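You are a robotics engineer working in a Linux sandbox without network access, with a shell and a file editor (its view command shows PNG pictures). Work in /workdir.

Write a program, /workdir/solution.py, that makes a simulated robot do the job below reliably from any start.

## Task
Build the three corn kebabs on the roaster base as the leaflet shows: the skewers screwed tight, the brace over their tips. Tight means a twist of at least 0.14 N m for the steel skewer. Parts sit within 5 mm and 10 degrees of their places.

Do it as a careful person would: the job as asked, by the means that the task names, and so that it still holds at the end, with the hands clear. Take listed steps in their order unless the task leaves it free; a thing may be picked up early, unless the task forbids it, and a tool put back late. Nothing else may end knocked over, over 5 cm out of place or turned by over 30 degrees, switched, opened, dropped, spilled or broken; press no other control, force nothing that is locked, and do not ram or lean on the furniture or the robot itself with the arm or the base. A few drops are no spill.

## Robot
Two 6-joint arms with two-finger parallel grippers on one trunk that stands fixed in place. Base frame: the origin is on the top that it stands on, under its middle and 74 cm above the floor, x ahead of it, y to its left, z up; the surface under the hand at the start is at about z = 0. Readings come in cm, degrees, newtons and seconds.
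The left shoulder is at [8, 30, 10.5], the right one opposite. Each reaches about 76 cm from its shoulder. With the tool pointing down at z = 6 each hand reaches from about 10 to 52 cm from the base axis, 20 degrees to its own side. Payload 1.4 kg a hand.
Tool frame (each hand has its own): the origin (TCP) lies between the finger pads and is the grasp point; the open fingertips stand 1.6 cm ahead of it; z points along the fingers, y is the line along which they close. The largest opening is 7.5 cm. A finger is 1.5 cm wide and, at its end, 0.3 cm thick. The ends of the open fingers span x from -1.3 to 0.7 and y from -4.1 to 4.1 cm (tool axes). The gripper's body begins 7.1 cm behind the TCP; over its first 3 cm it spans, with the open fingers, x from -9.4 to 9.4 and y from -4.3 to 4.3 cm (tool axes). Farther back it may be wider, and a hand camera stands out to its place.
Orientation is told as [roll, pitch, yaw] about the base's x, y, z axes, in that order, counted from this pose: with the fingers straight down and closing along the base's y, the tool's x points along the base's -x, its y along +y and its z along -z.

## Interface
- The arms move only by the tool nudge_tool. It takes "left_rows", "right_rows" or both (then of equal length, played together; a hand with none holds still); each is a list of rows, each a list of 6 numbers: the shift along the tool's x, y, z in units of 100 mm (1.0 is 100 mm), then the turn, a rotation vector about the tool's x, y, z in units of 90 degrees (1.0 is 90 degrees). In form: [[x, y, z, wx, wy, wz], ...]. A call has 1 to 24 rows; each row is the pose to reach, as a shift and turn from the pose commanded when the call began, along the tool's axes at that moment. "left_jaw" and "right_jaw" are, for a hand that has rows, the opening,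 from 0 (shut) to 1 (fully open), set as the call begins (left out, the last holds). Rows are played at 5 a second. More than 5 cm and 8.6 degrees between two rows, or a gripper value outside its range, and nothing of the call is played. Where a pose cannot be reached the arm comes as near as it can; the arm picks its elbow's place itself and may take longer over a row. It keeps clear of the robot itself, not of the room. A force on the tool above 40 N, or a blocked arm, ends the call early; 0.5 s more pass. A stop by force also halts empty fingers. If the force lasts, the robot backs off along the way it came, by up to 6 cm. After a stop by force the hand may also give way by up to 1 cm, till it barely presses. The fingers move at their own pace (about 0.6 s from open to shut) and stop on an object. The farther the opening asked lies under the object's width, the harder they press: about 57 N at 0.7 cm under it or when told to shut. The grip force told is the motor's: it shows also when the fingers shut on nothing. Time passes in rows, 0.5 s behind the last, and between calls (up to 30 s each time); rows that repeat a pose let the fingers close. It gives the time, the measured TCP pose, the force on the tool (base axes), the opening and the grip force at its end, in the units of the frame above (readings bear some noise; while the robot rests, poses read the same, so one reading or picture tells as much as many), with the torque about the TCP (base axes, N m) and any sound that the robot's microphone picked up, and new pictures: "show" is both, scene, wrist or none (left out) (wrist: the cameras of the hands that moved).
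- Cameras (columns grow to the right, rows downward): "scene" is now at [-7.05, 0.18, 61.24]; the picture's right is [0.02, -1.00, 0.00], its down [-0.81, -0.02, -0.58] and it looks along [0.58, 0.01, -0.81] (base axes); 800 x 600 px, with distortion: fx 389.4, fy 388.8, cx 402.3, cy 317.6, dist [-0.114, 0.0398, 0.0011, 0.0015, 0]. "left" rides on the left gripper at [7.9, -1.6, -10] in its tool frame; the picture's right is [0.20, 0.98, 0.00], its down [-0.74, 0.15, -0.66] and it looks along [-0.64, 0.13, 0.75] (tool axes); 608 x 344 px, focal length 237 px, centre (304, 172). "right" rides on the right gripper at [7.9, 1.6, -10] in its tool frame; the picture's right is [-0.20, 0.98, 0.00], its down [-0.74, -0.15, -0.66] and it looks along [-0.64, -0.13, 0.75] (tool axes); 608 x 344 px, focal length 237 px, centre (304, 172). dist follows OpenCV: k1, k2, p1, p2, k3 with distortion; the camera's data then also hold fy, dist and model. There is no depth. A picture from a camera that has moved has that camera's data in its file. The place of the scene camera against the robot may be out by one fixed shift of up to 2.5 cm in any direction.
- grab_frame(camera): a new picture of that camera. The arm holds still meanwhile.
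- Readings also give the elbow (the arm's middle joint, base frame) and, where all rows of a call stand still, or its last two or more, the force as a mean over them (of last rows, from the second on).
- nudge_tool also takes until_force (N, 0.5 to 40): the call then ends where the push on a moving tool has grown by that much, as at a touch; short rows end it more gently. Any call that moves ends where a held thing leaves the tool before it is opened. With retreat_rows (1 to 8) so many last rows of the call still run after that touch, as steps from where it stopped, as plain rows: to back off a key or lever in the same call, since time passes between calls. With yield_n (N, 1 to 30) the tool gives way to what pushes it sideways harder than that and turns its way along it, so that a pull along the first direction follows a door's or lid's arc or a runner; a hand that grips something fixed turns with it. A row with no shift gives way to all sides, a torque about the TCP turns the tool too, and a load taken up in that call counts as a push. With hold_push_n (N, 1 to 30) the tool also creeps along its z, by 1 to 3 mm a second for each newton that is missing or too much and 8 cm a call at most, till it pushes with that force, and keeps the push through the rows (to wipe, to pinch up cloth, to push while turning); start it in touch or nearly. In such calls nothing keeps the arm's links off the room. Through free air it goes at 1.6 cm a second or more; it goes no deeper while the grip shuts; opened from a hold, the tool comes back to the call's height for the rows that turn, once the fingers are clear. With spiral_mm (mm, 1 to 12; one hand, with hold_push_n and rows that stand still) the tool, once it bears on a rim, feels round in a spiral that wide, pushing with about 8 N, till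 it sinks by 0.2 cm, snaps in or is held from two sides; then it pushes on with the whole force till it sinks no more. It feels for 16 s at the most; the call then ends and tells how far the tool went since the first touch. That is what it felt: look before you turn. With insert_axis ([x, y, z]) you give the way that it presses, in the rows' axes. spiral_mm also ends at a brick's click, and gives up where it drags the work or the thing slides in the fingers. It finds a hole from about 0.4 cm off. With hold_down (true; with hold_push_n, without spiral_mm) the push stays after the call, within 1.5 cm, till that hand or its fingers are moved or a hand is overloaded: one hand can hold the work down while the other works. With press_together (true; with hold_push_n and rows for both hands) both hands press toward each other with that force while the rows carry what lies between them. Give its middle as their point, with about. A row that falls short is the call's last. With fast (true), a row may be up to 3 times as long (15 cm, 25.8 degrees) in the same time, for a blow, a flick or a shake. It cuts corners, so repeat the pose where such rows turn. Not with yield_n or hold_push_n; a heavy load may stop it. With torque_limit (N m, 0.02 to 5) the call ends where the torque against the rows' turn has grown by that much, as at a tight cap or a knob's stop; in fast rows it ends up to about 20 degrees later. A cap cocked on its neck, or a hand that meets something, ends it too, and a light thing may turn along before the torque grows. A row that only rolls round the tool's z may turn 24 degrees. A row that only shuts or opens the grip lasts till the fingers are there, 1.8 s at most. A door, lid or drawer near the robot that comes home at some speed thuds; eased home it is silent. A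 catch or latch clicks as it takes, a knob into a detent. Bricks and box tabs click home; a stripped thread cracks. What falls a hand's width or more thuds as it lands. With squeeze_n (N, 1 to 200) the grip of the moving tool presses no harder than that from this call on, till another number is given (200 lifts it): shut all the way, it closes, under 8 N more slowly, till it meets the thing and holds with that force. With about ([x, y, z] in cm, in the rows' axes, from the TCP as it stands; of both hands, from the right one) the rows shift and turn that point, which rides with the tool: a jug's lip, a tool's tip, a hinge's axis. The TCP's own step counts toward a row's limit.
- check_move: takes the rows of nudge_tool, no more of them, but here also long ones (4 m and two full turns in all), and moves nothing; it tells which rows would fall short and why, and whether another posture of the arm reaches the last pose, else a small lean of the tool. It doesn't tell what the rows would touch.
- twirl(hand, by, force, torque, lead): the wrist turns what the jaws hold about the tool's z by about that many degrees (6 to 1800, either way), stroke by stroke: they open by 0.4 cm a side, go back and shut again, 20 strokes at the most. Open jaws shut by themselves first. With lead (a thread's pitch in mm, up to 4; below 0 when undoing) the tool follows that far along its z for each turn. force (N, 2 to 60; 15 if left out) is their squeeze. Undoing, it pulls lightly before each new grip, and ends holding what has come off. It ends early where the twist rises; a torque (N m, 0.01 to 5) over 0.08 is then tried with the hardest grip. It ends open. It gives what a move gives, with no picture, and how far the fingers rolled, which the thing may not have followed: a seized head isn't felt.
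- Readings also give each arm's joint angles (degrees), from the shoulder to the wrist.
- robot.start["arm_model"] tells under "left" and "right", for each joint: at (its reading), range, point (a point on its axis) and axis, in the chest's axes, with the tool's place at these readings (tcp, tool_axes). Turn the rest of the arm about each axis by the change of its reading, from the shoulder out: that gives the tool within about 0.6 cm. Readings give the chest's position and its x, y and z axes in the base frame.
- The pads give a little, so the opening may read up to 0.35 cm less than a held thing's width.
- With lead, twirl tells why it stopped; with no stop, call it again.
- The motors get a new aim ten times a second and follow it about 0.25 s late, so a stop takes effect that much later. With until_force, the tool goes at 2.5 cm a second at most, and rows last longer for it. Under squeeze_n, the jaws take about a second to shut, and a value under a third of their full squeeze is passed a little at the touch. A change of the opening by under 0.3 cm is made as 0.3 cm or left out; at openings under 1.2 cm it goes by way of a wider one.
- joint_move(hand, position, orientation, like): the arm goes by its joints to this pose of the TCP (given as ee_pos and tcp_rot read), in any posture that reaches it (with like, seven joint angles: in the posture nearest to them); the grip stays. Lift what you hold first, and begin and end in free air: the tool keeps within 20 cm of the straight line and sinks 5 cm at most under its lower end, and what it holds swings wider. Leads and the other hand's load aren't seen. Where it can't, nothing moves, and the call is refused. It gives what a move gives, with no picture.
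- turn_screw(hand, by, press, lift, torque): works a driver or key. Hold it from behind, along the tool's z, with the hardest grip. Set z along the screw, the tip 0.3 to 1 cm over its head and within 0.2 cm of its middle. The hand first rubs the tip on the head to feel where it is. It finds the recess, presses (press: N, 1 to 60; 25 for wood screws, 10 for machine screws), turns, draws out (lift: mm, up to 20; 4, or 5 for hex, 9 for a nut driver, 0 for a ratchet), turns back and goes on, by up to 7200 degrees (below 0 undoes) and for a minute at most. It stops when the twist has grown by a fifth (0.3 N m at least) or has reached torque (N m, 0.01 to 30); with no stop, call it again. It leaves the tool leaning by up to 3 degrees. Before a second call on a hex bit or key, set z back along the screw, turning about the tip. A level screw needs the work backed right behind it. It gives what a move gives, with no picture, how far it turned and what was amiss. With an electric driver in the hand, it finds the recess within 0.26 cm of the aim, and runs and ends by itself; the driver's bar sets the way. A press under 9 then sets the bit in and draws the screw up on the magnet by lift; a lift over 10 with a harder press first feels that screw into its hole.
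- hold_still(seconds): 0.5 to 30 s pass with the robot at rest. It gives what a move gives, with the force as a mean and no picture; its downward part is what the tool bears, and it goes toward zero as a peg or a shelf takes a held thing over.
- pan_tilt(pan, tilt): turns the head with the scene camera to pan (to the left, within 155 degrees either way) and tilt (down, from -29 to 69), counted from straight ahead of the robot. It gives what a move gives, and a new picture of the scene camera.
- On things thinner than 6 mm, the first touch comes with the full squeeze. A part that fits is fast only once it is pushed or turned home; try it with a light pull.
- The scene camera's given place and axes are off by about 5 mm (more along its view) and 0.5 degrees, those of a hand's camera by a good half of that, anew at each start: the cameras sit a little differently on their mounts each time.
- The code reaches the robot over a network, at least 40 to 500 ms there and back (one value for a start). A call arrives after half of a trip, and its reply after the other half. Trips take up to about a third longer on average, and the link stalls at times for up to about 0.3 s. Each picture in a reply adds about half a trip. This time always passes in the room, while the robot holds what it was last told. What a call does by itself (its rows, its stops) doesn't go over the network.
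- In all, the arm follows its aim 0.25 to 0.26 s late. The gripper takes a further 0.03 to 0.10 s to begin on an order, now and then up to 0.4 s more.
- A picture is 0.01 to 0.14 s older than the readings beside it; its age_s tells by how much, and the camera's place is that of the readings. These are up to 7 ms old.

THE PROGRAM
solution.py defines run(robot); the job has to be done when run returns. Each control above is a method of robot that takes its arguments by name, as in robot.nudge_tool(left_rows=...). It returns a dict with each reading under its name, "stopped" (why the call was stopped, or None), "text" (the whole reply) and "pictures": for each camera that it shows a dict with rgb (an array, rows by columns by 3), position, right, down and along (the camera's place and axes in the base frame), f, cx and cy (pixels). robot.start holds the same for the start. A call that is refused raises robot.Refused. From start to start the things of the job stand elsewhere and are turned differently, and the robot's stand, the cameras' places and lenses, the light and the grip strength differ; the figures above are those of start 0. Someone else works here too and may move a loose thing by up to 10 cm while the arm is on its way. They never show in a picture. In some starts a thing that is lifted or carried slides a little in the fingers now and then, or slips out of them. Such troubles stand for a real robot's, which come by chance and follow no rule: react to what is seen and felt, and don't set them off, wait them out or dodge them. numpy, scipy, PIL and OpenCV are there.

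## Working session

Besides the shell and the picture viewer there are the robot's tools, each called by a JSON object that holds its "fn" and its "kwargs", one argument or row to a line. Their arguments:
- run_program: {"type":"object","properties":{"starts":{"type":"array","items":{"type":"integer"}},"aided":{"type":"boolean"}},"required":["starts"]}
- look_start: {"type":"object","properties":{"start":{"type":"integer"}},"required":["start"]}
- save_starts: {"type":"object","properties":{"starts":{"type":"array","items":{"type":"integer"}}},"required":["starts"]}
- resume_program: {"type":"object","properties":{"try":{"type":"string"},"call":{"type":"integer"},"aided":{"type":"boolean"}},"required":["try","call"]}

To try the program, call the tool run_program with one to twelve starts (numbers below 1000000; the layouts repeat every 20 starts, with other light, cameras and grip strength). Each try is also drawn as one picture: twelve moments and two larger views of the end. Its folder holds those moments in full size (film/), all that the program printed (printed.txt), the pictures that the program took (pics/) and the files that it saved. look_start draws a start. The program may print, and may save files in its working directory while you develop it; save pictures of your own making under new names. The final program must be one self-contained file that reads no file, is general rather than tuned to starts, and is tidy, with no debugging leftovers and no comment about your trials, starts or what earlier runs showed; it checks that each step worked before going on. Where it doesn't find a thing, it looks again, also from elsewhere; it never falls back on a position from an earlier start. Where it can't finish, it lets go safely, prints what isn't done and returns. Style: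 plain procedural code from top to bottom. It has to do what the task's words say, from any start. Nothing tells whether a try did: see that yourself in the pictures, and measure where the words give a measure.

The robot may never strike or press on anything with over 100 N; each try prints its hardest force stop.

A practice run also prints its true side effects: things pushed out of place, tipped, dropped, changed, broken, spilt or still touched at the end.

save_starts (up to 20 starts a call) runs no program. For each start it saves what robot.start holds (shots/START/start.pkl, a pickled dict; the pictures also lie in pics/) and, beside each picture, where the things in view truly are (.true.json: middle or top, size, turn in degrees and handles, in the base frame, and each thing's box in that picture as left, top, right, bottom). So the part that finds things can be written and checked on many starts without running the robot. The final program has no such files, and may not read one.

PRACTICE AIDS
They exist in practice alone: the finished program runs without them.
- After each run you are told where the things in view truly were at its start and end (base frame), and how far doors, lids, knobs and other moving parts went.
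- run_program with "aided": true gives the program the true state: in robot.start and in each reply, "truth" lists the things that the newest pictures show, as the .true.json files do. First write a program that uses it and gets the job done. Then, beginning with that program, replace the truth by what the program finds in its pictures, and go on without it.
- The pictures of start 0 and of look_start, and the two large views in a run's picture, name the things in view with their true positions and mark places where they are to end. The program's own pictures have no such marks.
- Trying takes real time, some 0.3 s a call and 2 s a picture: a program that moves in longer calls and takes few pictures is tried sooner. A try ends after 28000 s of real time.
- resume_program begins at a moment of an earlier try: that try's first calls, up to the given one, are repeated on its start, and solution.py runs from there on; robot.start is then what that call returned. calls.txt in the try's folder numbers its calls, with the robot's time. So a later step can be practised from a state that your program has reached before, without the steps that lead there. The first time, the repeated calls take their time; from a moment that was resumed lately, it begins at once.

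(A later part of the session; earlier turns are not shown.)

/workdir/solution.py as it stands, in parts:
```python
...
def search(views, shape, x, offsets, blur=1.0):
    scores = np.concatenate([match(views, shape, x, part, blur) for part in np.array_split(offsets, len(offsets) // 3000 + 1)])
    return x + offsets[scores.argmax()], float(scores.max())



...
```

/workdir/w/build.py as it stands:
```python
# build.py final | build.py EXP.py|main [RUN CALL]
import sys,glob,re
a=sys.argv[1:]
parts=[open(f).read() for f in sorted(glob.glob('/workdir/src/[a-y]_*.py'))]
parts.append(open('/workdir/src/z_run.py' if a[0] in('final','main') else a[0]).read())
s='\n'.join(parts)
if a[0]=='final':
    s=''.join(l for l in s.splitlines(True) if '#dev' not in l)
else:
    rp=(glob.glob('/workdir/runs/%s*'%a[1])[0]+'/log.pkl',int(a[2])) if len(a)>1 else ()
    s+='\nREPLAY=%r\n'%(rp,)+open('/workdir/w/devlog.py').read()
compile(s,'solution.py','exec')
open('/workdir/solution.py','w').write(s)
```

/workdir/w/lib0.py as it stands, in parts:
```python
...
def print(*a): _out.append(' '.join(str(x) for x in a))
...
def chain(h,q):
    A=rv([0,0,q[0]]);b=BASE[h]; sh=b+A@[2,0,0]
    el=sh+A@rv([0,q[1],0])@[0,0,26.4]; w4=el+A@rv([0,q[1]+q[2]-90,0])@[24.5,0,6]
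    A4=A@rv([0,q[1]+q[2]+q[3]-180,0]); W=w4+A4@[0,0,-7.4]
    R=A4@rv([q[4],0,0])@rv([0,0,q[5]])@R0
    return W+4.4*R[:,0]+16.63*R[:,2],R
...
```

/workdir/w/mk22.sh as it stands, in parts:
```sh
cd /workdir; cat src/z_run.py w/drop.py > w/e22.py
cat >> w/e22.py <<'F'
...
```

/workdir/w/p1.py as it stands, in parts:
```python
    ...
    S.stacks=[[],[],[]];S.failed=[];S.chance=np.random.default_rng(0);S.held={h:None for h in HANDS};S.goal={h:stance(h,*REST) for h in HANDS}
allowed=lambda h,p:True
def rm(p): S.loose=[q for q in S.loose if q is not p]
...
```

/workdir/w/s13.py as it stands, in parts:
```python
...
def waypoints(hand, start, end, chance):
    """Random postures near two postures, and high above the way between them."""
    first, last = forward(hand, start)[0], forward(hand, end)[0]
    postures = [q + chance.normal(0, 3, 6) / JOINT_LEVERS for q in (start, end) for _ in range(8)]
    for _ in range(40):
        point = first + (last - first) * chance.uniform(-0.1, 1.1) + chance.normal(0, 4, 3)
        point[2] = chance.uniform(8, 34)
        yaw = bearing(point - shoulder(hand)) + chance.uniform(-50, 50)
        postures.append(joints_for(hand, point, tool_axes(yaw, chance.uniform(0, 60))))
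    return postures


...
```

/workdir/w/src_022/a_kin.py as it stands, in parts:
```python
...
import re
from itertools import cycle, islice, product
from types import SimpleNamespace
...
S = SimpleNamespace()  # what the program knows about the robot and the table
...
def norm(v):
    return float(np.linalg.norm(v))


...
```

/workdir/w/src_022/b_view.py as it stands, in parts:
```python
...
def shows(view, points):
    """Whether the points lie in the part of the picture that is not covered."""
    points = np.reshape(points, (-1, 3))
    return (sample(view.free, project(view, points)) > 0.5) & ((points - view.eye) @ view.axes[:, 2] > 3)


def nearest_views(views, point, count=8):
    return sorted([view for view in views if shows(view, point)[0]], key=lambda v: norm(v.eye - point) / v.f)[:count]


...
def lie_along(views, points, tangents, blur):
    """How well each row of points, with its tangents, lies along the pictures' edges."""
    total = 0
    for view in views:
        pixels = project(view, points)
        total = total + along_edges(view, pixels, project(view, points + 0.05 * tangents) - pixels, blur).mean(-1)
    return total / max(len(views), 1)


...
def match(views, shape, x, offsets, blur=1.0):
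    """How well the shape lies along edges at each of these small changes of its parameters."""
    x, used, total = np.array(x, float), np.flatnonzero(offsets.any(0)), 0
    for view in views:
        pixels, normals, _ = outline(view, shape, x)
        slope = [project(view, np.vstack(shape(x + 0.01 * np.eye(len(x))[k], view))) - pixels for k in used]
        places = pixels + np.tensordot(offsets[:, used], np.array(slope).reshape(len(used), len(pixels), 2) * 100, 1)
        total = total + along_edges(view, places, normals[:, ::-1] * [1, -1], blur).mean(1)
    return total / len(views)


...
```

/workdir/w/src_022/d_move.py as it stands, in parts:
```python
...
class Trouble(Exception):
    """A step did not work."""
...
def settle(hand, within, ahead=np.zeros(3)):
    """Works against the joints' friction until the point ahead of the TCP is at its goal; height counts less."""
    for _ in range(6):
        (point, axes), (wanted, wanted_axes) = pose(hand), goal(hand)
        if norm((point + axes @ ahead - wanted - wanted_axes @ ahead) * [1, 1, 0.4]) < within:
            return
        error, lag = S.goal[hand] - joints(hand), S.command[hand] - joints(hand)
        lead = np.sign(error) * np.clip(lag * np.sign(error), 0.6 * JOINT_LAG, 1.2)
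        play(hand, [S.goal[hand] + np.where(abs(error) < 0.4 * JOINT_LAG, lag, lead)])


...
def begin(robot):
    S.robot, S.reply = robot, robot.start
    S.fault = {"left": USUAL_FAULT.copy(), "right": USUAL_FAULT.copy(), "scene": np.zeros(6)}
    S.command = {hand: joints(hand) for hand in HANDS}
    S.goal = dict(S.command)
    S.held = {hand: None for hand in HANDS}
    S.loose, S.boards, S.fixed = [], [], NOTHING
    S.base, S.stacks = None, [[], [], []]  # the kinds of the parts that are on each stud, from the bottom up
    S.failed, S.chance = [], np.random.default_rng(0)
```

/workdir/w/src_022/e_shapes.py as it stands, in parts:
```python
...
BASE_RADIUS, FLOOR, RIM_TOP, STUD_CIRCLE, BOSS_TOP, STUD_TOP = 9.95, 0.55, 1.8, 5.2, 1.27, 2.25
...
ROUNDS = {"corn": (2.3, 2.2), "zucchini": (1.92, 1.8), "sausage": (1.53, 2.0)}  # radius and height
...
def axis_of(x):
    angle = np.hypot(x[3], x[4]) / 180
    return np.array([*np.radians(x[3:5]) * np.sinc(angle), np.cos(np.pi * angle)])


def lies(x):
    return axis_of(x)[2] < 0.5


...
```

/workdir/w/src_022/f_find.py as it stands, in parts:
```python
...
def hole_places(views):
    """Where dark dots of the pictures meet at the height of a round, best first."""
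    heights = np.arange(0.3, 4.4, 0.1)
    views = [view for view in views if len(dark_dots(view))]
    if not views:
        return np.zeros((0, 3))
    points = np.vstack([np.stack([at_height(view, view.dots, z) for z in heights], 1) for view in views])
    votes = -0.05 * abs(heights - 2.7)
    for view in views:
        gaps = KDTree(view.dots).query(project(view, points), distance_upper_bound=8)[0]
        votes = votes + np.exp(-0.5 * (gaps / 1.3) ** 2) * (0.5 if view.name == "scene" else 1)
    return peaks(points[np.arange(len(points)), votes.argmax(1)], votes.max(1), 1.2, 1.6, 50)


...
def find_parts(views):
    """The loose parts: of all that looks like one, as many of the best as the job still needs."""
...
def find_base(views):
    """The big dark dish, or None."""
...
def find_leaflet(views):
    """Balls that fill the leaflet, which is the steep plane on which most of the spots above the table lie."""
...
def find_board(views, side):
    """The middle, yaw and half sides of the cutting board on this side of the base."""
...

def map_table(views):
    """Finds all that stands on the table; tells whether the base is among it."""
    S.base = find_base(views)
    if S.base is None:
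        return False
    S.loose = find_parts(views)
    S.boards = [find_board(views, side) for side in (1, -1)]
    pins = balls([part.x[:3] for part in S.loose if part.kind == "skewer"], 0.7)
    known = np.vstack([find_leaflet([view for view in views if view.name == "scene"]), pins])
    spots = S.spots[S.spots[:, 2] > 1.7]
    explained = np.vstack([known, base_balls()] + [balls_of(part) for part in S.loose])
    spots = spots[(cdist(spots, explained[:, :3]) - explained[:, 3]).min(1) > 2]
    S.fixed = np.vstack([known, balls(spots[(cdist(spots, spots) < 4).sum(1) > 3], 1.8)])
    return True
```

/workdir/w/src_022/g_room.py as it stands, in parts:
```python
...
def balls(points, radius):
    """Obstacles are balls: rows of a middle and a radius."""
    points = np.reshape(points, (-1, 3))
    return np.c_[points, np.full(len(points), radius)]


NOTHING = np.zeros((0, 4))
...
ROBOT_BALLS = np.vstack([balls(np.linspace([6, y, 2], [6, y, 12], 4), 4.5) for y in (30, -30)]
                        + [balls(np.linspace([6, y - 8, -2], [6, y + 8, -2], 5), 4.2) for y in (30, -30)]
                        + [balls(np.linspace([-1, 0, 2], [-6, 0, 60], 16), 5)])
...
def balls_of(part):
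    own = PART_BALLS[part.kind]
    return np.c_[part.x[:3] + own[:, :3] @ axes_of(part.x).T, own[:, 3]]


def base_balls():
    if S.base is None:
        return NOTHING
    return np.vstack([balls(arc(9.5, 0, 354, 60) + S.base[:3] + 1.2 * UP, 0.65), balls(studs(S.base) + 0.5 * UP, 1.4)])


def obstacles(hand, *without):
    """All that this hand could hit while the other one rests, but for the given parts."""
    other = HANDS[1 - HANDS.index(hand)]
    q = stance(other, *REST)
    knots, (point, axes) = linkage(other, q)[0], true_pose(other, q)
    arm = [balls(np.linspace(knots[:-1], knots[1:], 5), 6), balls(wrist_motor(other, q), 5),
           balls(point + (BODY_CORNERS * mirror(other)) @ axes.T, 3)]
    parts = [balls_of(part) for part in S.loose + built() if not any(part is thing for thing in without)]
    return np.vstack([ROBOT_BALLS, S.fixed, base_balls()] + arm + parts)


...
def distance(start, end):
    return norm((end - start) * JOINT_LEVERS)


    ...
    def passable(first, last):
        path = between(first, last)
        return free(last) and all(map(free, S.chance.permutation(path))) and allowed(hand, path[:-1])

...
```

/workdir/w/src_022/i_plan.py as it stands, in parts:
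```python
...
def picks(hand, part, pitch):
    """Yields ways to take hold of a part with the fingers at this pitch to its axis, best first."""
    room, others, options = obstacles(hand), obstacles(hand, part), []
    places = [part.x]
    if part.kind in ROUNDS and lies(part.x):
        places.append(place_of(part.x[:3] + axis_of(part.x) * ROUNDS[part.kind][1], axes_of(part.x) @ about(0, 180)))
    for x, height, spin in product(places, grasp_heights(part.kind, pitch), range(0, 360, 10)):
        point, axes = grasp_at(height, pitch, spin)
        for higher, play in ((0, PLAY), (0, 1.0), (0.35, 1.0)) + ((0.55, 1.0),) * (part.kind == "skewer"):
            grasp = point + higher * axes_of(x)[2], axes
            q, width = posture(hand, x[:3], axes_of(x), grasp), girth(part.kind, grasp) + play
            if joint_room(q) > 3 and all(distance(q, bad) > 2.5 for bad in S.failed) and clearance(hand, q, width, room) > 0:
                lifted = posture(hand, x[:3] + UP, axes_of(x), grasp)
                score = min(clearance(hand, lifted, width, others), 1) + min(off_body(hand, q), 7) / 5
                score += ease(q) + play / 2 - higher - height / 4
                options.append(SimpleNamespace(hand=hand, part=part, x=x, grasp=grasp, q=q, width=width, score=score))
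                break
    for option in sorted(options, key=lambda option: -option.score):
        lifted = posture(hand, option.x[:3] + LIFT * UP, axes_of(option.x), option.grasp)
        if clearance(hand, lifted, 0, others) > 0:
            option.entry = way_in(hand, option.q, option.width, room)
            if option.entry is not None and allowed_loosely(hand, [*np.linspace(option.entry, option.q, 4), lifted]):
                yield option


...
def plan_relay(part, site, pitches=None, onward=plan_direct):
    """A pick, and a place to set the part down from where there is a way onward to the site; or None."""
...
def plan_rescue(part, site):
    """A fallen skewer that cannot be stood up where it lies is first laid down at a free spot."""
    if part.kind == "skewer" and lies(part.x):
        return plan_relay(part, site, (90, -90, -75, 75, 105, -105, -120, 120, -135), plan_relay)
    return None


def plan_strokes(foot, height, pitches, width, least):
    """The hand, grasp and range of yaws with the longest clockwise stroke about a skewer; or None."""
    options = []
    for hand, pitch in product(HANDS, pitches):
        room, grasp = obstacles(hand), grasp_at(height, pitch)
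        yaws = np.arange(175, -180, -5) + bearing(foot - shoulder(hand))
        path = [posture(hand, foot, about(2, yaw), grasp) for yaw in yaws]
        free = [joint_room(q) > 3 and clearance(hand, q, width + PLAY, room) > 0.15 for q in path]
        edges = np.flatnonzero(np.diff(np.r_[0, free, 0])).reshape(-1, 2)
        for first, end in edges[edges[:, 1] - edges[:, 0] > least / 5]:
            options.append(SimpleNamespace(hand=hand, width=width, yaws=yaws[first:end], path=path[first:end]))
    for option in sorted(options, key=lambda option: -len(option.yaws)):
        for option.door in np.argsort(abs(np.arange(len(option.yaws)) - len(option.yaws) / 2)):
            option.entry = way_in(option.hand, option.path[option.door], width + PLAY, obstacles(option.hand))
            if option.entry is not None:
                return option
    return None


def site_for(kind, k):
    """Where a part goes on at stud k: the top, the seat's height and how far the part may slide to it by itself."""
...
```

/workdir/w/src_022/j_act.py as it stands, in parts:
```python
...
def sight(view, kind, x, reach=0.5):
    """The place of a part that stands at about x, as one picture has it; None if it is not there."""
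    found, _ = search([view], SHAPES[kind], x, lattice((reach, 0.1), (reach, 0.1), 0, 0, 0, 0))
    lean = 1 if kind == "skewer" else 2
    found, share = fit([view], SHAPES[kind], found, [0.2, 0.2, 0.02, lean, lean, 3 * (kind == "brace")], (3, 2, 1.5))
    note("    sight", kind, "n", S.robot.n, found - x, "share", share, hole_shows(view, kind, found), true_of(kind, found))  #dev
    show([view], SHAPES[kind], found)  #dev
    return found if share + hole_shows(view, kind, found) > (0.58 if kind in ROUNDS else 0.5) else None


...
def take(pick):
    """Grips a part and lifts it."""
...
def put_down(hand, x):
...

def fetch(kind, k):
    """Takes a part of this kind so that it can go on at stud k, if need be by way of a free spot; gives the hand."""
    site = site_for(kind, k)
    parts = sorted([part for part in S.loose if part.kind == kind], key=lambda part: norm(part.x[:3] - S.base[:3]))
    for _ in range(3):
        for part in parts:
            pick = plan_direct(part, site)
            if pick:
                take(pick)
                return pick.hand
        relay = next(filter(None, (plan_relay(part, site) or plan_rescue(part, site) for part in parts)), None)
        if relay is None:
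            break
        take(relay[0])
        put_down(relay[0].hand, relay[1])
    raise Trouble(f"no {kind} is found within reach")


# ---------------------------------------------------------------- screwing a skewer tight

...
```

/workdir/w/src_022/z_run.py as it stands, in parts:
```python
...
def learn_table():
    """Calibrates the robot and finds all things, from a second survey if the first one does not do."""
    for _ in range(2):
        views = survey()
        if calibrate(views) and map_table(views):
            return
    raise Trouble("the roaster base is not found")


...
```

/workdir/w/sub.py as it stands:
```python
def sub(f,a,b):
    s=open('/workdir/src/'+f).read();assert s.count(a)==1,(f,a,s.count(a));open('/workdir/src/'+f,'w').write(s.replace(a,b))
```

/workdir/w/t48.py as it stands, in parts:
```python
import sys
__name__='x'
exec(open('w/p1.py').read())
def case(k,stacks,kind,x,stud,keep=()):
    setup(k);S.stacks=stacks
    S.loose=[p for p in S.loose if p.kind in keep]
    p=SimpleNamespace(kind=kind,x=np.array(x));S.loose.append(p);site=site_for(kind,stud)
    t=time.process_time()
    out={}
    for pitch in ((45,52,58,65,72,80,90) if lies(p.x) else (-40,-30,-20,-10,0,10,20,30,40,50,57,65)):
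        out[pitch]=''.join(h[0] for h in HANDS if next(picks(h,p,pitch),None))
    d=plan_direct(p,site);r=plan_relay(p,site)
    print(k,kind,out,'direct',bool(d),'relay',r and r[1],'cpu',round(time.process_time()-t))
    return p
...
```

```bash
cd /workdir && python3 - <<'E'
exec(open('w/sub.py').read())
s=open('src/j_act.py').read()
a=s.index('def fetch(kind, k):');b=s.index('# ---------------------------------------------------------------- screwing')
s=s[:a]+'''def fetch(kind, k):
    """Takes a part of this kind so that it can go on at stud k, if need be by way of a free spot; gives the hand.
    One that has fallen into the dish comes first, before the stacks grow round it."""
    site = site_for(kind, k)
    parts = sorted([part for part in S.loose if part.kind == kind], key=lambda part: norm(part.x[:3] - S.base[:3]))
    for _ in range(3):
        in_dish = [part for part in parts if norm(part.x[:2] - S.base[:2]) < BASE_RADIUS]
        plan = next(chain(plans_for(in_dish, site), plans_for(parts, site)), None)
        if plan is None:
            break
        pick, x = plan
        take(pick)
        if x is None:
            return pick.hand
        put_down(pick.hand, x)
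    raise Trouble(f"no {kind} is found within reach")


'''+s[b:]
open('src/j_act.py','w').write(s)
sub('i_plan.py','''def plan_strokes(''','''def plans_for(parts, site):
    """Yields picks of these parts, each with the place where it has to be set down first (None for the direct ones)."""
    for pick in filter(None, (plan_direct(part, site) for part in parts)):
        yield pick, None
    yield from filter(None, (plan_relay(part, site) or plan_rescue(part, site) for part in parts))


def plan_strokes(''')
sub('i_plan.py','''((0.55, 1.0),) * (part.kind == "skewer")''','''((0.55, 1.0),) * lies(part.x)''')
sub('j_act.py','(0.58 if kind in ROUNDS else 0.5)','(0.58 if kind in ROUNDS and not lies(x) else 0.5)')
sub('b_view.py','''    return sorted([view for view in views if shows(view, point)[0]], key=lambda v: norm(v.eye - point) / v.f)[:count]
''','''    """The pictures that show a point largest; the first picture if none shows it."""
    showing = [view for view in views if shows(view, point)[0]] or views[:1]
    return sorted(showing, key=lambda view: norm(view.eye - point) / view.f)[:count]
''')
sub('f_find.py','''    if not views:
        return SimpleNamespace(kind=kind, x=x, merit=0, likeness=0)
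''','')
sub('b_view.py','total / max(len(views), 1)','total / len(views)')
s=open('src/f_find.py').read()
a=s.index('def map_table(views):')
s=s[:a]+'''def map_parts(views):
    """Finds the loose parts. Crowds of spots above the table that belong to no known thing are clutter."""
    S.loose = find_parts(views)
    known = np.vstack([S.fixed, base_balls()] + [balls_of(part) for part in S.loose])
    S.spots = S.spots[(S.spots[:, 2] > 1.7) & ((cdist(S.spots, known[:, :3]) - known[:, 3]).min(1) > 2)]
    S.clutter = balls(S.spots[(cdist(S.spots, S.spots) < 4).sum(1) > 3], 1.8)


def map_table(views):
    """Finds all that stands on the table; tells whether the base is among it."""
    S.base = find_base(views)
    if S.base is None:
        return False
    S.boards = [find_board(views, side) for side in (1, -1)]
    S.fixed = find_leaflet([view for view in views if view.name == "scene"])
    map_parts(views)
    pins = balls([part.x[:3] for part in S.loose if part.kind == "skewer"], 0.7)
    S.fixed = np.vstack([S.fixed, pins])
    return True
'''
open('src/f_find.py','w').write(s)
sub('g_room.py','[ROBOT_BALLS, S.fixed, base_balls()]','[ROBOT_BALLS, S.fixed, S.clutter, base_balls()]')
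sub('d_move.py','S.loose, S.boards, S.fixed = [], [], NOTHING','S.loose, S.boards, S.fixed, S.clutter = [], [], NOTHING, NOTHING')
sub('z_run.py','    S.loose = find_parts(views)\n','    map_parts(views)\n')
sub('z_run.py','range(6)','range(8)')
sub('a_kin.py','import cycle,','import chain, cycle,')
E
grep -n "chain" src/*.py | cut -c1-120; grep -n -A2 "def lies" src/*.py; sed -i 's/^allowed=lambda/S.clutter=NOTHING\nallowed=lambda/' w/p1.py; python3 w/t48.py; cat src/c_cal.py src/e_shapes.py
```

```text
src/a_kin.py:6:from itertools import chain, cycle, islice, product
src/c_cal.py:96:        poses, chain = [], np.zeros((7 * len(views), len(x)))
src/c_cal.py:104:                chain[7 * i:7 * i + 7, k] = 100 * change
src/c_cal.py:121:        whole = sparse.bmat([[by_view @ sparse.csr_matrix(chain), by_spot], [sparse.csr_matrix(np.vstac
src/g_room.py:119:    """A chain of the tree made longer by a random posture: close by, or high above the way to the tar
src/g_room.py:121:        chain = tree[S.chance.integers(len(tree))]
src/g_room.py:122:        point, axes = true_pose(hand, chain[-1])
src/g_room.py:123:        return chain + [joints_for(hand, point + S.chance.normal(2 * UP, 3), turn(S.chance.normal(0, 1
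src/g_room.py:128:    return min(tree, key=lambda chain: distance(chain[-1], q)) + [q]
src/g_room.py:132:    """A short chain of postures with free ways between them; the margin may shrink only at its ends."
src/g_room.py:149:        chain = sprout(hand, own, other[0][0])
src/g_room.py:150:        if passable(*chain[-2:]):
src/g_room.py:151:            own.append(chain)
src/g_room.py:152:            partner = min(other, key=lambda rest: distance(rest[-1], chain[-1]))
src/g_room.py:153:            if passable(chain[-1], partner[-1]):
src/g_room.py:154:                found.append(partner + chain[::-1] if k % 2 else chain + partner[::-1])
src/g_room.py:159:    chain = min(found, key=lambda chain: sum(map(distance, chain, chain[1:])))
src/g_room.py:161:        rest, chain = [q for a, b in zip(chain, chain[1:]) for q in ((a + b) / 2, b)], chain[:1]
src/g_room.py:163:            k = next(k for k in reversed(range(len(rest))) if k == 0 or passable(chain[-1], rest[k]))
src/g_room.py:164:            chain, rest = chain + [rest[k]], rest[k + 1:]
src/g_room.py:165:        chain.reverse()
src/g_room.py:166:    return chain[1:]
src/j_act.py:287:        plan = next(chain(plans_for(in_dish, site), plans_for(parts, site)), None)
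src/e_shapes.py:24:def lies(x):
src/e_shapes.py-25-    return axis_of(x)[2] < 0.5
src/e_shapes.py-26-

# ---------------------------------------------------------------- calibration

# How large the faults may be. An arm: joint offsets, sag, place and tilt of its foot,
# shift and turn of its camera, focal length. The head: shift and turn of its camera.
ARM_SPREAD = np.array([0.01, 0.5, 0.5, 3, 2, 3, 0.015, 0.015, 0.1, 0.12] + [2] * 6 + [0.08] * 3 + [0.2] * 3 + [0.002])
HEAD_SPREAD = np.array([1.5] * 3 + [0.7] * 3)
USUAL_FAULT = np.r_[np.zeros(6), 0.04, 0.02, 0.38, 0.75, np.zeros(13)]
JOINT_SLACK = np.array([0.13, 0.08, 0.08, 0.08, 0.08, 0.08])


def find_mount(hand, views):
    """How the camera sits on the hand, from the edges of the open fingers."""
    eye, axes = camera_on_tool(hand, np.zeros(6))
    image = np.median([view.image for view in views], axis=0).astype(np.uint8)
    still = SimpleNamespace(image=image, free=np.ones(image.shape[:2], np.uint8), fields={},
                            eye=eye, axes=axes, f=views[0].told[2], middle=views[0].middle)
    lines = [np.linspace(a, b, 14) for a, b in GRIPPER_EDGES * mirror(hand)]

    def shape(x, view):
        return [(line - eye - x[:3]) @ turn(x[3:]) + eye for line in lines]

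    x, _ = search([still], shape, np.zeros(6), lattice((0.9, 0.06), (0.9, 0.06), (0.9, 0.06), 0, 0, 0), 1.5)
    return fit([still], shape, x, [0.3] * 6)[0]


def feature_tracks(views):
    """Spots that several pictures show: rows of (view, spot, column, row), and the spots' places."""
    sift = cv2.SIFT_create(1200, contrastThreshold=0.015, enable_precise_upscale=True)
    pixels, marks = [], []
    for view in views:
        mask = cv2.erode(view.free, np.ones((15, 15)))
        keys, found = sift.detectAndCompute(cv2.cvtColor(view.image, cv2.COLOR_RGB2GRAY), mask)
        small = [k for k, key in enumerate(keys) if key.size < 12]
        pixels.append(np.array([keys[k].pt for k in small]).reshape(-1, 2))
        marks.append(np.sqrt(found[small] / found[small].sum(1, keepdims=True)) if small else np.zeros((0, 128)))
    first = np.cumsum([0] + [len(p) for p in pixels])
    links = []
    for i, j in zip(*np.tril_indices(len(views), -1)):
        if min(len(marks[i]), len(marks[j])) < 15:
            continue
        gaps = 1 - marks[i] @ marks[j].T
        two = np.partition(gaps, 1, axis=1)
        partner = gaps.argmin(1)
        own = np.flatnonzero((two[:, 0] < 0.6 * two[:, 1]) & (gaps.argmin(0)[partner] == np.arange(len(gaps))))
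        if len(own) < 12:
            continue
        flat = [(pixels[k][chosen] - views[k].middle) / views[k].f for k, chosen in ((i, own), (j, partner[own]))]
        _, agree = cv2.findEssentialMat(*flat, np.eye(3), cv2.RANSAC, 0.999, 0.003)
        if agree is not None and agree.sum() >= 12:
            own = own[agree.ravel() > 0]
            links += zip(first[i] + own, first[j] + partner[own])
    graph = sparse.coo_matrix((np.ones(len(links)), np.array(links, int).reshape(-1, 2).T), shape=(first[-1],) * 2)
    labels = connected_components(graph, directed=False)[1]
    owner = np.repeat(np.arange(len(views)), np.diff(first))
    lines = np.vstack([rays(view, p) for view, p in zip(views, pixels)])
    eyes, pixels = np.array([view.eye for view in views])[owner], np.vstack(pixels)
    rows, spots = [], []
    for label in np.flatnonzero(np.bincount(labels) >= 3):
        track = np.flatnonzero(labels == label)
        across = np.eye(3) - lines[track, :, None] * lines[track, None, :]
        if len(set(owner[track])) < 0.9 * len(track) or np.linalg.eigvalsh(across.mean(0))[0] < 0.005:
            continue
        spot = np.linalg.solve(across.sum(0), np.einsum("nij,nj->i", across, eyes[track]))
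        if norm(spot - [40, 0, 10]) < 65 and (((spot - eyes[track]) * lines[track]).sum(1) > 5).all():
            rows += [(owner[k], len(spots), *pixels[k]) for k in track]
            spots.append(spot)
    return np.array(rows), np.array(spots)


def drift(hand, fault):
    """The mean shift and turn of the true TCP against its readings where the hand usually works,
    in units of their usual size: the arm's readings are zeroed there."""
    offsets = lattice((6, 12), (6, 12), (4, 8))
    places = offsets + [34, 30 * SIDE[hand], 10]
    errors = np.array([true_pose(hand, inverse(hand, place, TOOL_DOWN), fault)[0] - place for place in places])
    return np.r_[errors.mean(0) / 0.07, np.degrees(np.cross(offsets, errors).mean(0)) / 58 / 0.15]


def calibrate(views):
    """Finds the faults of both arms and of the head's camera with which all the pictures agree."""
    for hand in HANDS:
        S.fault[hand][16:22] = find_mount(hand, [view for view in views if view.name == hand])
    for view in views:
        place_view(view)
    rows, spots = feature_tracks(views)
    if len(spots) < 40:
        return False
    which, spot, count = rows[:, 0].astype(int), rows[:, 1].astype(int), len(rows)
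    prior = np.concatenate([S.fault["left"], S.fault["right"], S.fault["scene"], np.zeros(6 * len(views))])
    spread = np.concatenate([ARM_SPREAD, ARM_SPREAD, HEAD_SPREAD, np.tile(JOINT_SLACK, len(views))])
    faults = dict(zip(HANDS + ("scene",), np.split(np.arange(2 * len(ARM_SPREAD) + 6), len(ARM_SPREAD) * np.array([1, 2]))))
    slacks = np.arange(len(prior) - 6 * len(views), len(prior)).reshape(-1, 6)
    x = prior.copy()
    for scale in (20, 10, 6, 4, 3, 2, 1.5, 1, 1, 0.7, 0.5, 0.5, 0.5):
        poses, chain = [], np.zeros((7 * len(views), len(x)))
        for i, view in enumerate(views):
            poses.append(camera_pose(view, x[faults[view.name]], x[slacks[i]]))
            for k in np.r_[faults[view.name], slacks[i]]:
                y = x.copy()
                y[k] += 0.01 * spread[k]
                eye, axes, f = camera_pose(view, y[faults[view.name]], y[slacks[i]])
                change = np.r_[eye - poses[i][0], np.radians(turn_of(axes @ poses[i][1].T)), f - poses[i][2]]
                chain[7 * i:7 * i + 7, k] = 100 * change
        eyes, axes, f = (np.array(part)[which] for part in zip(*poses))
        reach = spots[spot] - eyes
        local = np.einsum("nij,ni->nj", axes, reach)
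        flat = local[:, :2] / local[:, 2:]
        miss = flat * f[:, None] + np.array([view.middle for view in views])[which] - rows[:, 2:]
        weight = 2 / np.sqrt(1 + (miss ** 2).sum(1) / scale ** 2) * (np.linalg.norm(miss, axis=1) < 5 * scale)
        by_spot = np.concatenate([np.tile(np.eye(2), (count, 1, 1)), -flat[..., None]], 2) @ axes.transpose(0, 2, 1)
        by_spot *= (f / local[:, 2])[:, None, None]
        by_view = np.concatenate([-by_spot, np.cross(by_spot, reach[:, None]), flat[..., None]], 2)
        by_view, by_spot = (sparse.bsr_matrix((block * weight[:, None, None], index, np.arange(count + 1)),
                                              shape=(2 * count, block.shape[2] * size)).tocsr()
                            for block, index, size in ((by_view, which, len(views)), (by_spot, spot, len(spots))))
        drifts, by_fault = [drift(hand, x[faults[hand]]) for hand in HANDS], np.zeros((2, 6, len(x)))
        for i, hand in enumerate(HANDS):
            trials = x[faults[hand]] + 0.01 * np.diag(ARM_SPREAD)
            by_fault[i][:, faults[hand]] = 100 * np.transpose([drift(hand, trial) - drifts[i] for trial in trials])
        whole = sparse.bmat([[by_view @ sparse.csr_matrix(chain), by_spot], [sparse.csr_matrix(np.vstack(by_fault)), None]])
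        hold = np.r_[np.ones(len(x)), np.full(spots.size, 0.01)]
        pull = np.r_[(x - prior) / spread, np.zeros(spots.size)]
        step = -spsolve((whole.T @ whole + sparse.diags(hold)).tocsc(),
                        whole.T @ np.r_[(miss * weight[:, None]).ravel(), np.ravel(drifts)] + pull)
        x += step[:len(x)] * spread
        spots += step[len(x):].reshape(-1, 3)
    for name in faults:
        S.fault[name] = x[faults[name]]
    for view, slack in zip(views, slacks):
        place_view(view, x[slack])
    S.spots = spots[np.bincount(spot, np.linalg.norm(miss, axis=1) < 0.7, len(spots)) >= 3]
    note("calibrated", len(S.spots), "spots", np.percentile(np.linalg.norm(miss, axis=1), [50, 75]), "slack", x[slacks[[v.name != "scene" for v in views]]].std(0))  #dev
    return np.median(np.linalg.norm(miss, axis=1)) < 0.8


# ---------------------------------------------------------------- the parts' shapes
# A part's place is six numbers: the middle of its underside, its lean toward x and y, and its yaw.

BOARD = 1.2
BASE_RADIUS, FLOOR, RIM_TOP, STUD_CIRCLE, BOSS_TOP, STUD_TOP = 9.95, 0.55, 1.8, 5.2, 1.27, 2.25
SKEWER, NUT_RADIUS, NUT_HEIGHT, ROD = 13.5, 1.29, 1.95, 0.2
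PLATE, KNOB_RADIUS, KNOB_LOW, KNOB_TOP = 0.35, 1.2, 2.3, 4.0
ROUNDS = {"corn": (2.3, 2.2), "zucchini": (1.92, 1.8), "sausage": (1.53, 2.0)}  # radius and height
HOLE = 0.32
LAYERS = ("corn", "zucchini", "sausage", "corn")
HEIGHTS = {"skewer": NUT_HEIGHT, "brace": 0, **{kind: height for kind, (_, height) in ROUNDS.items()}}


def axes_of(x):
    return turn([-x[4], x[3], 0]) @ about(2, x[5])


def axis_of(x):
    angle = np.hypot(x[3], x[4]) / 180
    return np.array([*np.radians(x[3:5]) * np.sinc(angle), np.cos(np.pi * angle)])


def lies(x):
    return axis_of(x)[2] < 0.5


def place_along(point, axis):
    return np.r_[point, unit(axis[:2]) * np.degrees(np.arccos(np.clip(axis[2], -1, 1))), 0]


def place_of(point, axes):
    x = place_along(point, axes[:, 2])
    return np.r_[x[:5], bearing(axes_of(x).T @ axes[:, 0])]


def arc(radius, first=-180, last=165, count=24):
    return radius * np.array([heading(angle) for angle in np.linspace(first, last, count)])


def facing(x, height, eye):
    """The foot and axis of a cylinder at x, with the end that faces the eye as its top."""
    foot, axis = x[:3], axis_of(x)
    return (foot + height * axis, -axis) if (eye - foot) @ axis < height / 2 else (foot, axis)


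def cylinder(foot, axis, radius, height, eye, bevel=0.0):
    return [rim(foot + axis * height, axis, radius - bevel, eye, "far"), rim(foot, axis, radius - bevel, eye, "near"),
            *flanks(foot, axis, radius, 0.2, height - 0.2, eye, 4)]


def rod_shape(x, view, low=NUT_HEIGHT + 1.2):
    axis = axis_of(x)
    across, taper = unit(np.cross(axis, view.eye - x[:3])), np.linspace(0.15, 0.9, 4)[:, None]
    tip = [x[:3] + axis * (SKEWER - 0.8 + 0.8 * taper) + side * across * (ROD - 0.15 * taper) for side in (1, -1)]
    return flanks(x[:3], axis, ROD, low, SKEWER - 1, view.eye, 16) + tip


def skewer_shape(x, view):
    foot, axis = facing(x, NUT_HEIGHT, view.eye)
    edge = rim(foot + (NUT_HEIGHT - 0.09) * axis, axis, NUT_RADIUS, view.eye, "near")
    return cylinder(foot, axis, NUT_RADIUS + 0.01, NUT_HEIGHT, view.eye, 0.03) + [edge] + rod_shape(x, view)


def studs(x):
    return np.array([x[:3] + STUD_CIRCLE * heading(x[5] + 120 * k) for k in range(3)])


def stack_top(stack):
    return BOSS_TOP + sum(HEIGHTS[kind] for kind in stack)


def seat(kind, k, below):
    """The place of a part on stud k over the given ones. The brace counts as being on any one stud."""
    foot = S.base[:3] if kind == "brace" else studs(S.base)[k]
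    return np.r_[foot + stack_top(below) * UP, S.base[3:]]


def built():
    return [SimpleNamespace(kind=kind, x=seat(kind, k, stack[:level]))
            for k, stack in enumerate(S.stacks) for level, kind in enumerate(stack)]


def base_shape(x, view):
    top, eye = x[:3] + RIM_TOP * UP, view.eye
    curves = [rim(top, UP, BASE_RADIUS, eye, "far", 40), rim(top, UP, 9.5, eye, "all", 30)]
    for foot, stack in zip(studs(x), S.stacks):
        if not stack:
            curves += [rim(foot + BOSS_TOP * UP, UP, 1.4, eye, "all", 12), rim(foot + 0.5 * UP, UP, 1.4, eye, "near", 10),
                       rim(foot + STUD_TOP * UP, UP, 0.3, eye, "far", 6), *flanks(foot, UP, 0.3, 1.5, 2.1, eye, 3)]
        else:
            curves += rod_shape(np.r_[foot + BOSS_TOP * UP, 0, 0, 0], view, stack_top(stack) + 0.5)
    return curves


def round_shape(kind):
    radius, height = ROUNDS[kind]

    def shape(x, view):
        foot, axis = facing(x, height, view.eye)
        face = foot + height * axis
        curves = cylinder(foot, axis, radius, height, view.eye, 0.15 if kind == "corn" else 0)
        curves.append(rim(face, axis, HOLE, view.eye, "all", 10))
        return curves if kind == "corn" else curves + [rim(face, axis, radius - 0.04, view.eye, "near")]
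    return shape


BRACE_ARM = [arc(1.05, -135, 135, 12) + [STUD_CIRCLE, 0, 0], arc(0.4, -180, 150, 12) + [STUD_CIRCLE, 0, 0],
             np.linspace([1.9, 0.6, 0], [4.1, 0.6, 0], 6), np.linspace([1.9, -0.6, 0], [4.1, -0.6, 0], 6)]
BRACE_PLATE = [curve @ about(2, 120 * k) + PLATE * UP for k in range(3) for curve in BRACE_ARM]


def brace_shape(x, view):
    axes = axes_of(x)
    knob = flanks(x[:3], axes[:, 2], KNOB_RADIUS, KNOB_LOW + 0.2, KNOB_TOP - 0.5, view.eye)
    return [x[:3] + curve @ axes.T for curve in BRACE_PLATE] + knob


SHAPES = {"skewer": skewer_shape, "brace": brace_shape, **{kind: round_shape(kind) for kind in ROUNDS}}Traceback (most recent call last):
  File "/workdir/w/t48.py", line 17, in <module>
    case(2,[F[:3],F,F],'sausage',[48.28,-7.79,1.65,13.17,87.16,0],0,('corn','brace'))
    ~~~~^^^^^^^^^^^^^^^^^^^^^^^^^^^^^^^^^^^^^^^^^^^^^^^^^^^^^^^^^^^^^^^^^^^^^^^^^^^^^
  File "/workdir/w/t48.py", line 11, in case
    out[pitch]=''.join(h[0] for h in HANDS if next(picks(h,p,pitch),None))
               ~~~~~~~^^^^^^^^^^^^^^^^^^^^^^^^^^^^^^^^^^^^^^^^^^^^^^^^^^^^
  File "/workdir/w/t48.py", line 11, in <genexpr>
    out[pitch]=''.join(h[0] for h in HANDS if next(picks(h,p,pitch),None))
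                                              ~~~~^^^^^^^^^^^^^^^^^^^^^^^
  File "/workdir/src/i_plan.py", line 63, in picks
    for higher, play in ((0, PLAY), (0, 1.0), (0.35, 1.0)) + ((0.55, 1.0),) * lies(part.x):
                                                             ~~~~~~~~~~~~~~~^~~~~~~~~~~~~~
TypeError: can't multiply sequence by non-int of type 'numpy.bool'
```

```bash
cd /workdir && python3 - <<'E'
exec(open('w/sub.py').read())
sub('a_kin.py','import chain, cycle,','import cycle,')
sub('j_act.py','next(chain(plans_for(in_dish, site), plans_for(parts, site)), None)','next(plans_for(in_dish, site), None) or next(plans_for(parts, site), None)')
sub('e_shapes.py','return axis_of(x)[2] < 0.5','return bool(axis_of(x)[2] < 0.5)')
sub('g_room.py','key=lambda rest: distance(rest[-1], chain[-1])','key=lambda branch: distance(branch[-1], chain[-1])')
sub('g_room.py','''        rest, chain = [q for a, b in zip(chain, chain[1:]) for q in ((a + b) / 2, b)], chain[:1]
        while rest:
            k = next(k for k in reversed(range(len(rest))) if k == 0 or passable(chain[-1], rest[k]))
            chain, rest = chain + [rest[k]], rest[k + 1:]
''','''        ahead, chain = [q for a, b in zip(chain, chain[1:]) for q in ((a + b) / 2, b)], chain[:1]
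        while ahead:
            k = next(k for k in reversed(range(len(ahead))) if k == 0 or passable(chain[-1], ahead[k]))
            chain, ahead = chain + [ahead[k]], ahead[k + 1:]
''')
sub('z_run.py','"the roaster base is not found"','"the pictures do not tell where the roaster base is"')
E
python3 w/t48.py; grep -h "^calibrated" runs/01[789]_start*/out.txt runs/022*/out.txt | sort -k2 -n | cut -c1-45 | sed -n '1,4p;$p';  grep -h "^calibrated" runs/01[789]_start*/out.txt runs/022*/out.txt | sort -t[ -k2 -n | cut -c1-45 | tail -2
```

```text
2 sausage {45: '', 52: '', 58: '', 65: '', 72: '', 80: '', 90: 'r'} direct False relay [24.    4.    1.53 42.11 79.54 -7.9 ] cpu 2
2 sausage {45: '', 52: 'r', 58: 'r', 65: 'r', 72: '', 80: '', 90: ''} direct True relay [  24.      4.      1.53  -79.54   42.11 -117.9 ] cpu 2
10 corn {-40: 'l', -30: 'l', -20: 'l', -10: 'l', 0: 'l', 10: '', 20: '', 30: '', 40: '', 50: '', 57: '', 65: ''} direct False relay [ 24.    14.     0.     0.     0.   -71.63] cpu 3
6 corn {-40: '', -30: '', -20: '', -10: '', 0: '', 10: '', 20: '', 30: '', 40: '', 50: '', 57: '', 65: ''} direct False relay None cpu 3
calibrated 398 spots [0.17 0.37] slack [0.07 
calibrated 404 spots [0.17 0.39] slack [0.09 
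calibrated 464 spots [0.16 0.35] slack [0.09 
calibrated 481 spots [0.17 0.36] slack [0.08 
calibrated 696 spots [0.17 0.35] slack [0.1  
calibrated 662 spots [0.2 0.4] slack [0.08 0.
calibrated 635 spots [0.21 0.48] slack [0.09 
```

```bash
cd /workdir && python3 w/build.py final && wc solution.py && python3 - <<'E'
import ast,re,collections
src=open('/workdir/solution.py').read();t=ast.parse(src)
uses=collections.Counter(n.id for n in ast.walk(t) if isinstance(n,ast.Name) and isinstance(n.ctx,ast.Load))
top=set()
for n in t.body:
    if isinstance(n,(ast.FunctionDef,ast.ClassDef)): top.add(n.name)
    elif isinstance(n,ast.Assign): top|={m.id for x in n.targets for m in ast.walk(x) if isinstance(m,ast.Name)}
    elif isinstance(n,(ast.Import,ast.ImportFrom)): top|={a.asname or a.name for a in n.names}
print('unused top',[k for k in top if not uses[k]])
import builtins
for f in t.body:
    if isinstance(f,ast.FunctionDef):
        st={n.id for n in ast.walk(f) if isinstance(n,ast.Name) and isinstance(n.ctx,ast.Store)}|{a.arg for n in ast.walk(f) if isinstance(n,ast.arguments) for a in n.args+([n.kwarg] if n.kwarg else [])+([n.vararg] if n.vararg else [])}|{n.name for n in ast.walk(f) if isinstance(n,(ast.FunctionDef,ast.ExceptHandler)) and n is not f and n.name}
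        ld={n.id for n in ast.walk(f) if isinstance(n,ast.Name) and isinstance(n.ctx,ast.Load)}
        u=st-ld-{'_'};m=ld-st-top-set(dir(builtins));sh=st&top
        if u or m or sh: print(f.name,'unused',u or '','missing',m or '','shadows',sh or '')
attrs=collections.Counter((n.attr,type(n.ctx).__name__) for n in ast.walk(t) if isinstance(n,ast.Attribute) and isinstance(n.value,ast.Name) and n.value.id=='S')
print(sorted(attrs.items()))
print('long lines',sum(len(l)>120 for l in src.split('\n')),max(map(len,src.split('\n'))))
print([l for l in src.split('\n') if re.search(r'\bnote\(|show\(|print\(|truth',l)])
E
```

```text
 1972 12319 93082 solution.py
unused top ['torque', 'run', 'force', 'dijkstra']
inverse unused  missing  shadows {'rest'}
camera_on_tool unused  missing  shadows {'mount'}
make_view unused  missing  shadows {'middle'}
place_view unused  missing  shadows {'girth'}
flanks unused  missing  shadows {'line'}
nearest_edges unused  missing  shadows {'peaks'}
find_mount unused  missing  shadows {'line'}
settle unused  missing  shadows {'wanted'}
built unused  missing  shadows {'level'}
colour_places unused  missing  shadows {'coloured'}
low_lines unused  missing  shadows {'line'}
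find_leaflet unused {'share', 'view'} missing  shadows 
find_board unused {'share', 'view'} missing  shadows 
route unused  missing  shadows {'posture'}
stance unused  missing  shadows {'distance'}
picks unused  missing  shadows {'play'}
see_site unused  missing  shadows {'drift'}
[(('base', 'Load'), 26), (('base', 'Store'), 3), (('boards', 'Load'), 1), (('boards', 'Store'), 2), (('chance', 'Load'), 11), (('chance', 'Store'), 1), (('clutter', 'Load'), 1), (('clutter', 'Store'), 2), (('command', 'Load'), 10), (('command', 'Store'), 1), (('failed', 'Load'), 3), (('failed', 'Store'), 1), (('fault', 'Load'), 8), (('fault', 'Store'), 1), (('fixed', 'Load'), 3), (('fixed', 'Store'), 3), (('goal', 'Load'), 16), (('goal', 'Store'), 1), (('held', 'Load'), 20), (('held', 'Store'), 1), (('loose', 'Load'), 7), (('loose', 'Store'), 3), (('reply', 'Load'), 8), (('reply', 'Store'), 3), (('robot', 'Load'), 6), (('robot', 'Store'), 1), (('spots', 'Load'), 8), (('spots', 'Store'), 2), (('stacks', 'Load'), 12), (('stacks', 'Store'), 1)]
long lines 21 133
['        print(f"Not done, because {trouble}. Still to be put on: {\', \'.join(left)}.")', '        print(f"The hands are not back at rest, because {trouble}.")']
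```

```bash
cd /workdir && awk 'length>120 && !/#dev/ {print FILENAME":"FNR": "$0}' src/*.py
```

```text
src/b_view.py:162:     slopes = np.linalg.norm(np.vstack([cv2.blur(part, (1, 3), borderType=cv2.BORDER_REPLICATE) for part in slopes]), axis=2)
src/b_view.py:234:     scores = np.concatenate([match(views, shape, x, part, blur) for part in np.array_split(offsets, len(offsets) // 3000 + 1)])
src/c_cal.py:92:     faults = dict(zip(HANDS + ("scene",), np.split(np.arange(2 * len(ARM_SPREAD) + 6), len(ARM_SPREAD) * np.array([1, 2]))))
src/c_cal.py:121:         whole = sparse.bmat([[by_view @ sparse.csr_matrix(chain), by_spot], [sparse.csr_matrix(np.vstack(by_fault)), None]])
src/d_move.py:62:     lengths = [max(norm(b[0] - a[0]) / step, norm(turn_of(a[1].T @ b[1])) / min(7, 4 * step), abs(change).max() / 9, 1e-6)
src/e_shapes.py:89:             curves += [rim(foot + BOSS_TOP * UP, UP, 1.4, eye, "all", 12), rim(foot + 0.5 * UP, UP, 1.4, eye, "near", 10),
src/f_find.py:89:     return side - coloured(kind, views, [rim(centre, unit(view.eye - centre), radius + 1.3, view.eye) for view in views])
src/f_find.py:178:     bright, dark = (cv2.morphologyEx(view.image, kind, np.ones((9, 9))) for kind in (cv2.MORPH_TOPHAT, cv2.MORPH_BLACKHAT))
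src/f_find.py:227:     return (1 if kind == "brace" else 3 * ("skewer", *LAYERS).count(kind)) - sum(stack.count(kind) for stack in S.stacks)
src/f_find.py:307:     x, _ = search(near, shape, np.r_[middles[best, :2], 4 * yaw - 20, sizes], lattice(*[(1, 0.5)] * 2, (3, 1), *[(1, 0.5)] * 2), 2.5)
src/g_room.py:70:     limbs = np.vstack([balls(np.linspace(knots[1], knots[2], 5), 4.5), balls(knots[3], 4.5), balls(wrist_motor(hand, q), 3.8)])
src/g_room.py:127:     q = joints_for(hand, point, tool_axes(bearing(point - shoulder(hand)) + S.chance.uniform(-50, 50), S.chance.uniform(0, 50)))
src/i_plan.py:6: WIDTHS = {"skewer": 2 * ROD, "brace": 2 * KNOB_RADIUS, **{kind: 2 * radius + 0.1 for kind, (radius, _) in ROUNDS.items()}}
src/i_plan.py:25:     return [NUT_HEIGHT / 2, 3.5, 5, 7] if abs(pitch) > 70 else [min(4.3 + 0.2 * max(44 - abs(pitch), 0, abs(pitch) - 50), 8)]
src/i_plan.py:66:             if joint_room(q) > 3 and all(distance(q, bad) > 2.5 for bad in S.failed) and clearance(hand, q, width, room) > 0:
src/i_plan.py:92:             path.append(posture(hand, np.r_[site.top[:2], heights[min(len(gaps), len(heights) - 1)]], about(2, yaw), grasp))
src/i_plan.py:129:         if (on_board.all() or not on_board.any()) and (cdist([point[:2]], room[:, :2]) - room[:, 3]).min() > reach + 1.5:
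src/i_plan.py:160:     options = [pick for pitch, hand in product(pitches, nearer_first(part.x[:3])) for pick in islice(picks(hand, part, pitch), 1)]
src/i_plan.py:163:             for x in islice(plan_put(pick.hand, part, pick.grasp, spot), 0, 5 if part.kind == "brace" or lies(part.x) else 1):
src/j_act.py:68:     tries = [search([view], shape, np.r_[part.slip[:2], slide, 0, angle, 0], lattice(0, 0, (0.3, 0.06), 0, (3, 0.75), 0), 1.5)
src/j_act.py:169:     part.gripped = grasp_on(hand, x + np.r_[across * (across @ (pose(hand)[0] - x[:3] - axes @ pick.grasp[0])), 0, 0, 0])
```

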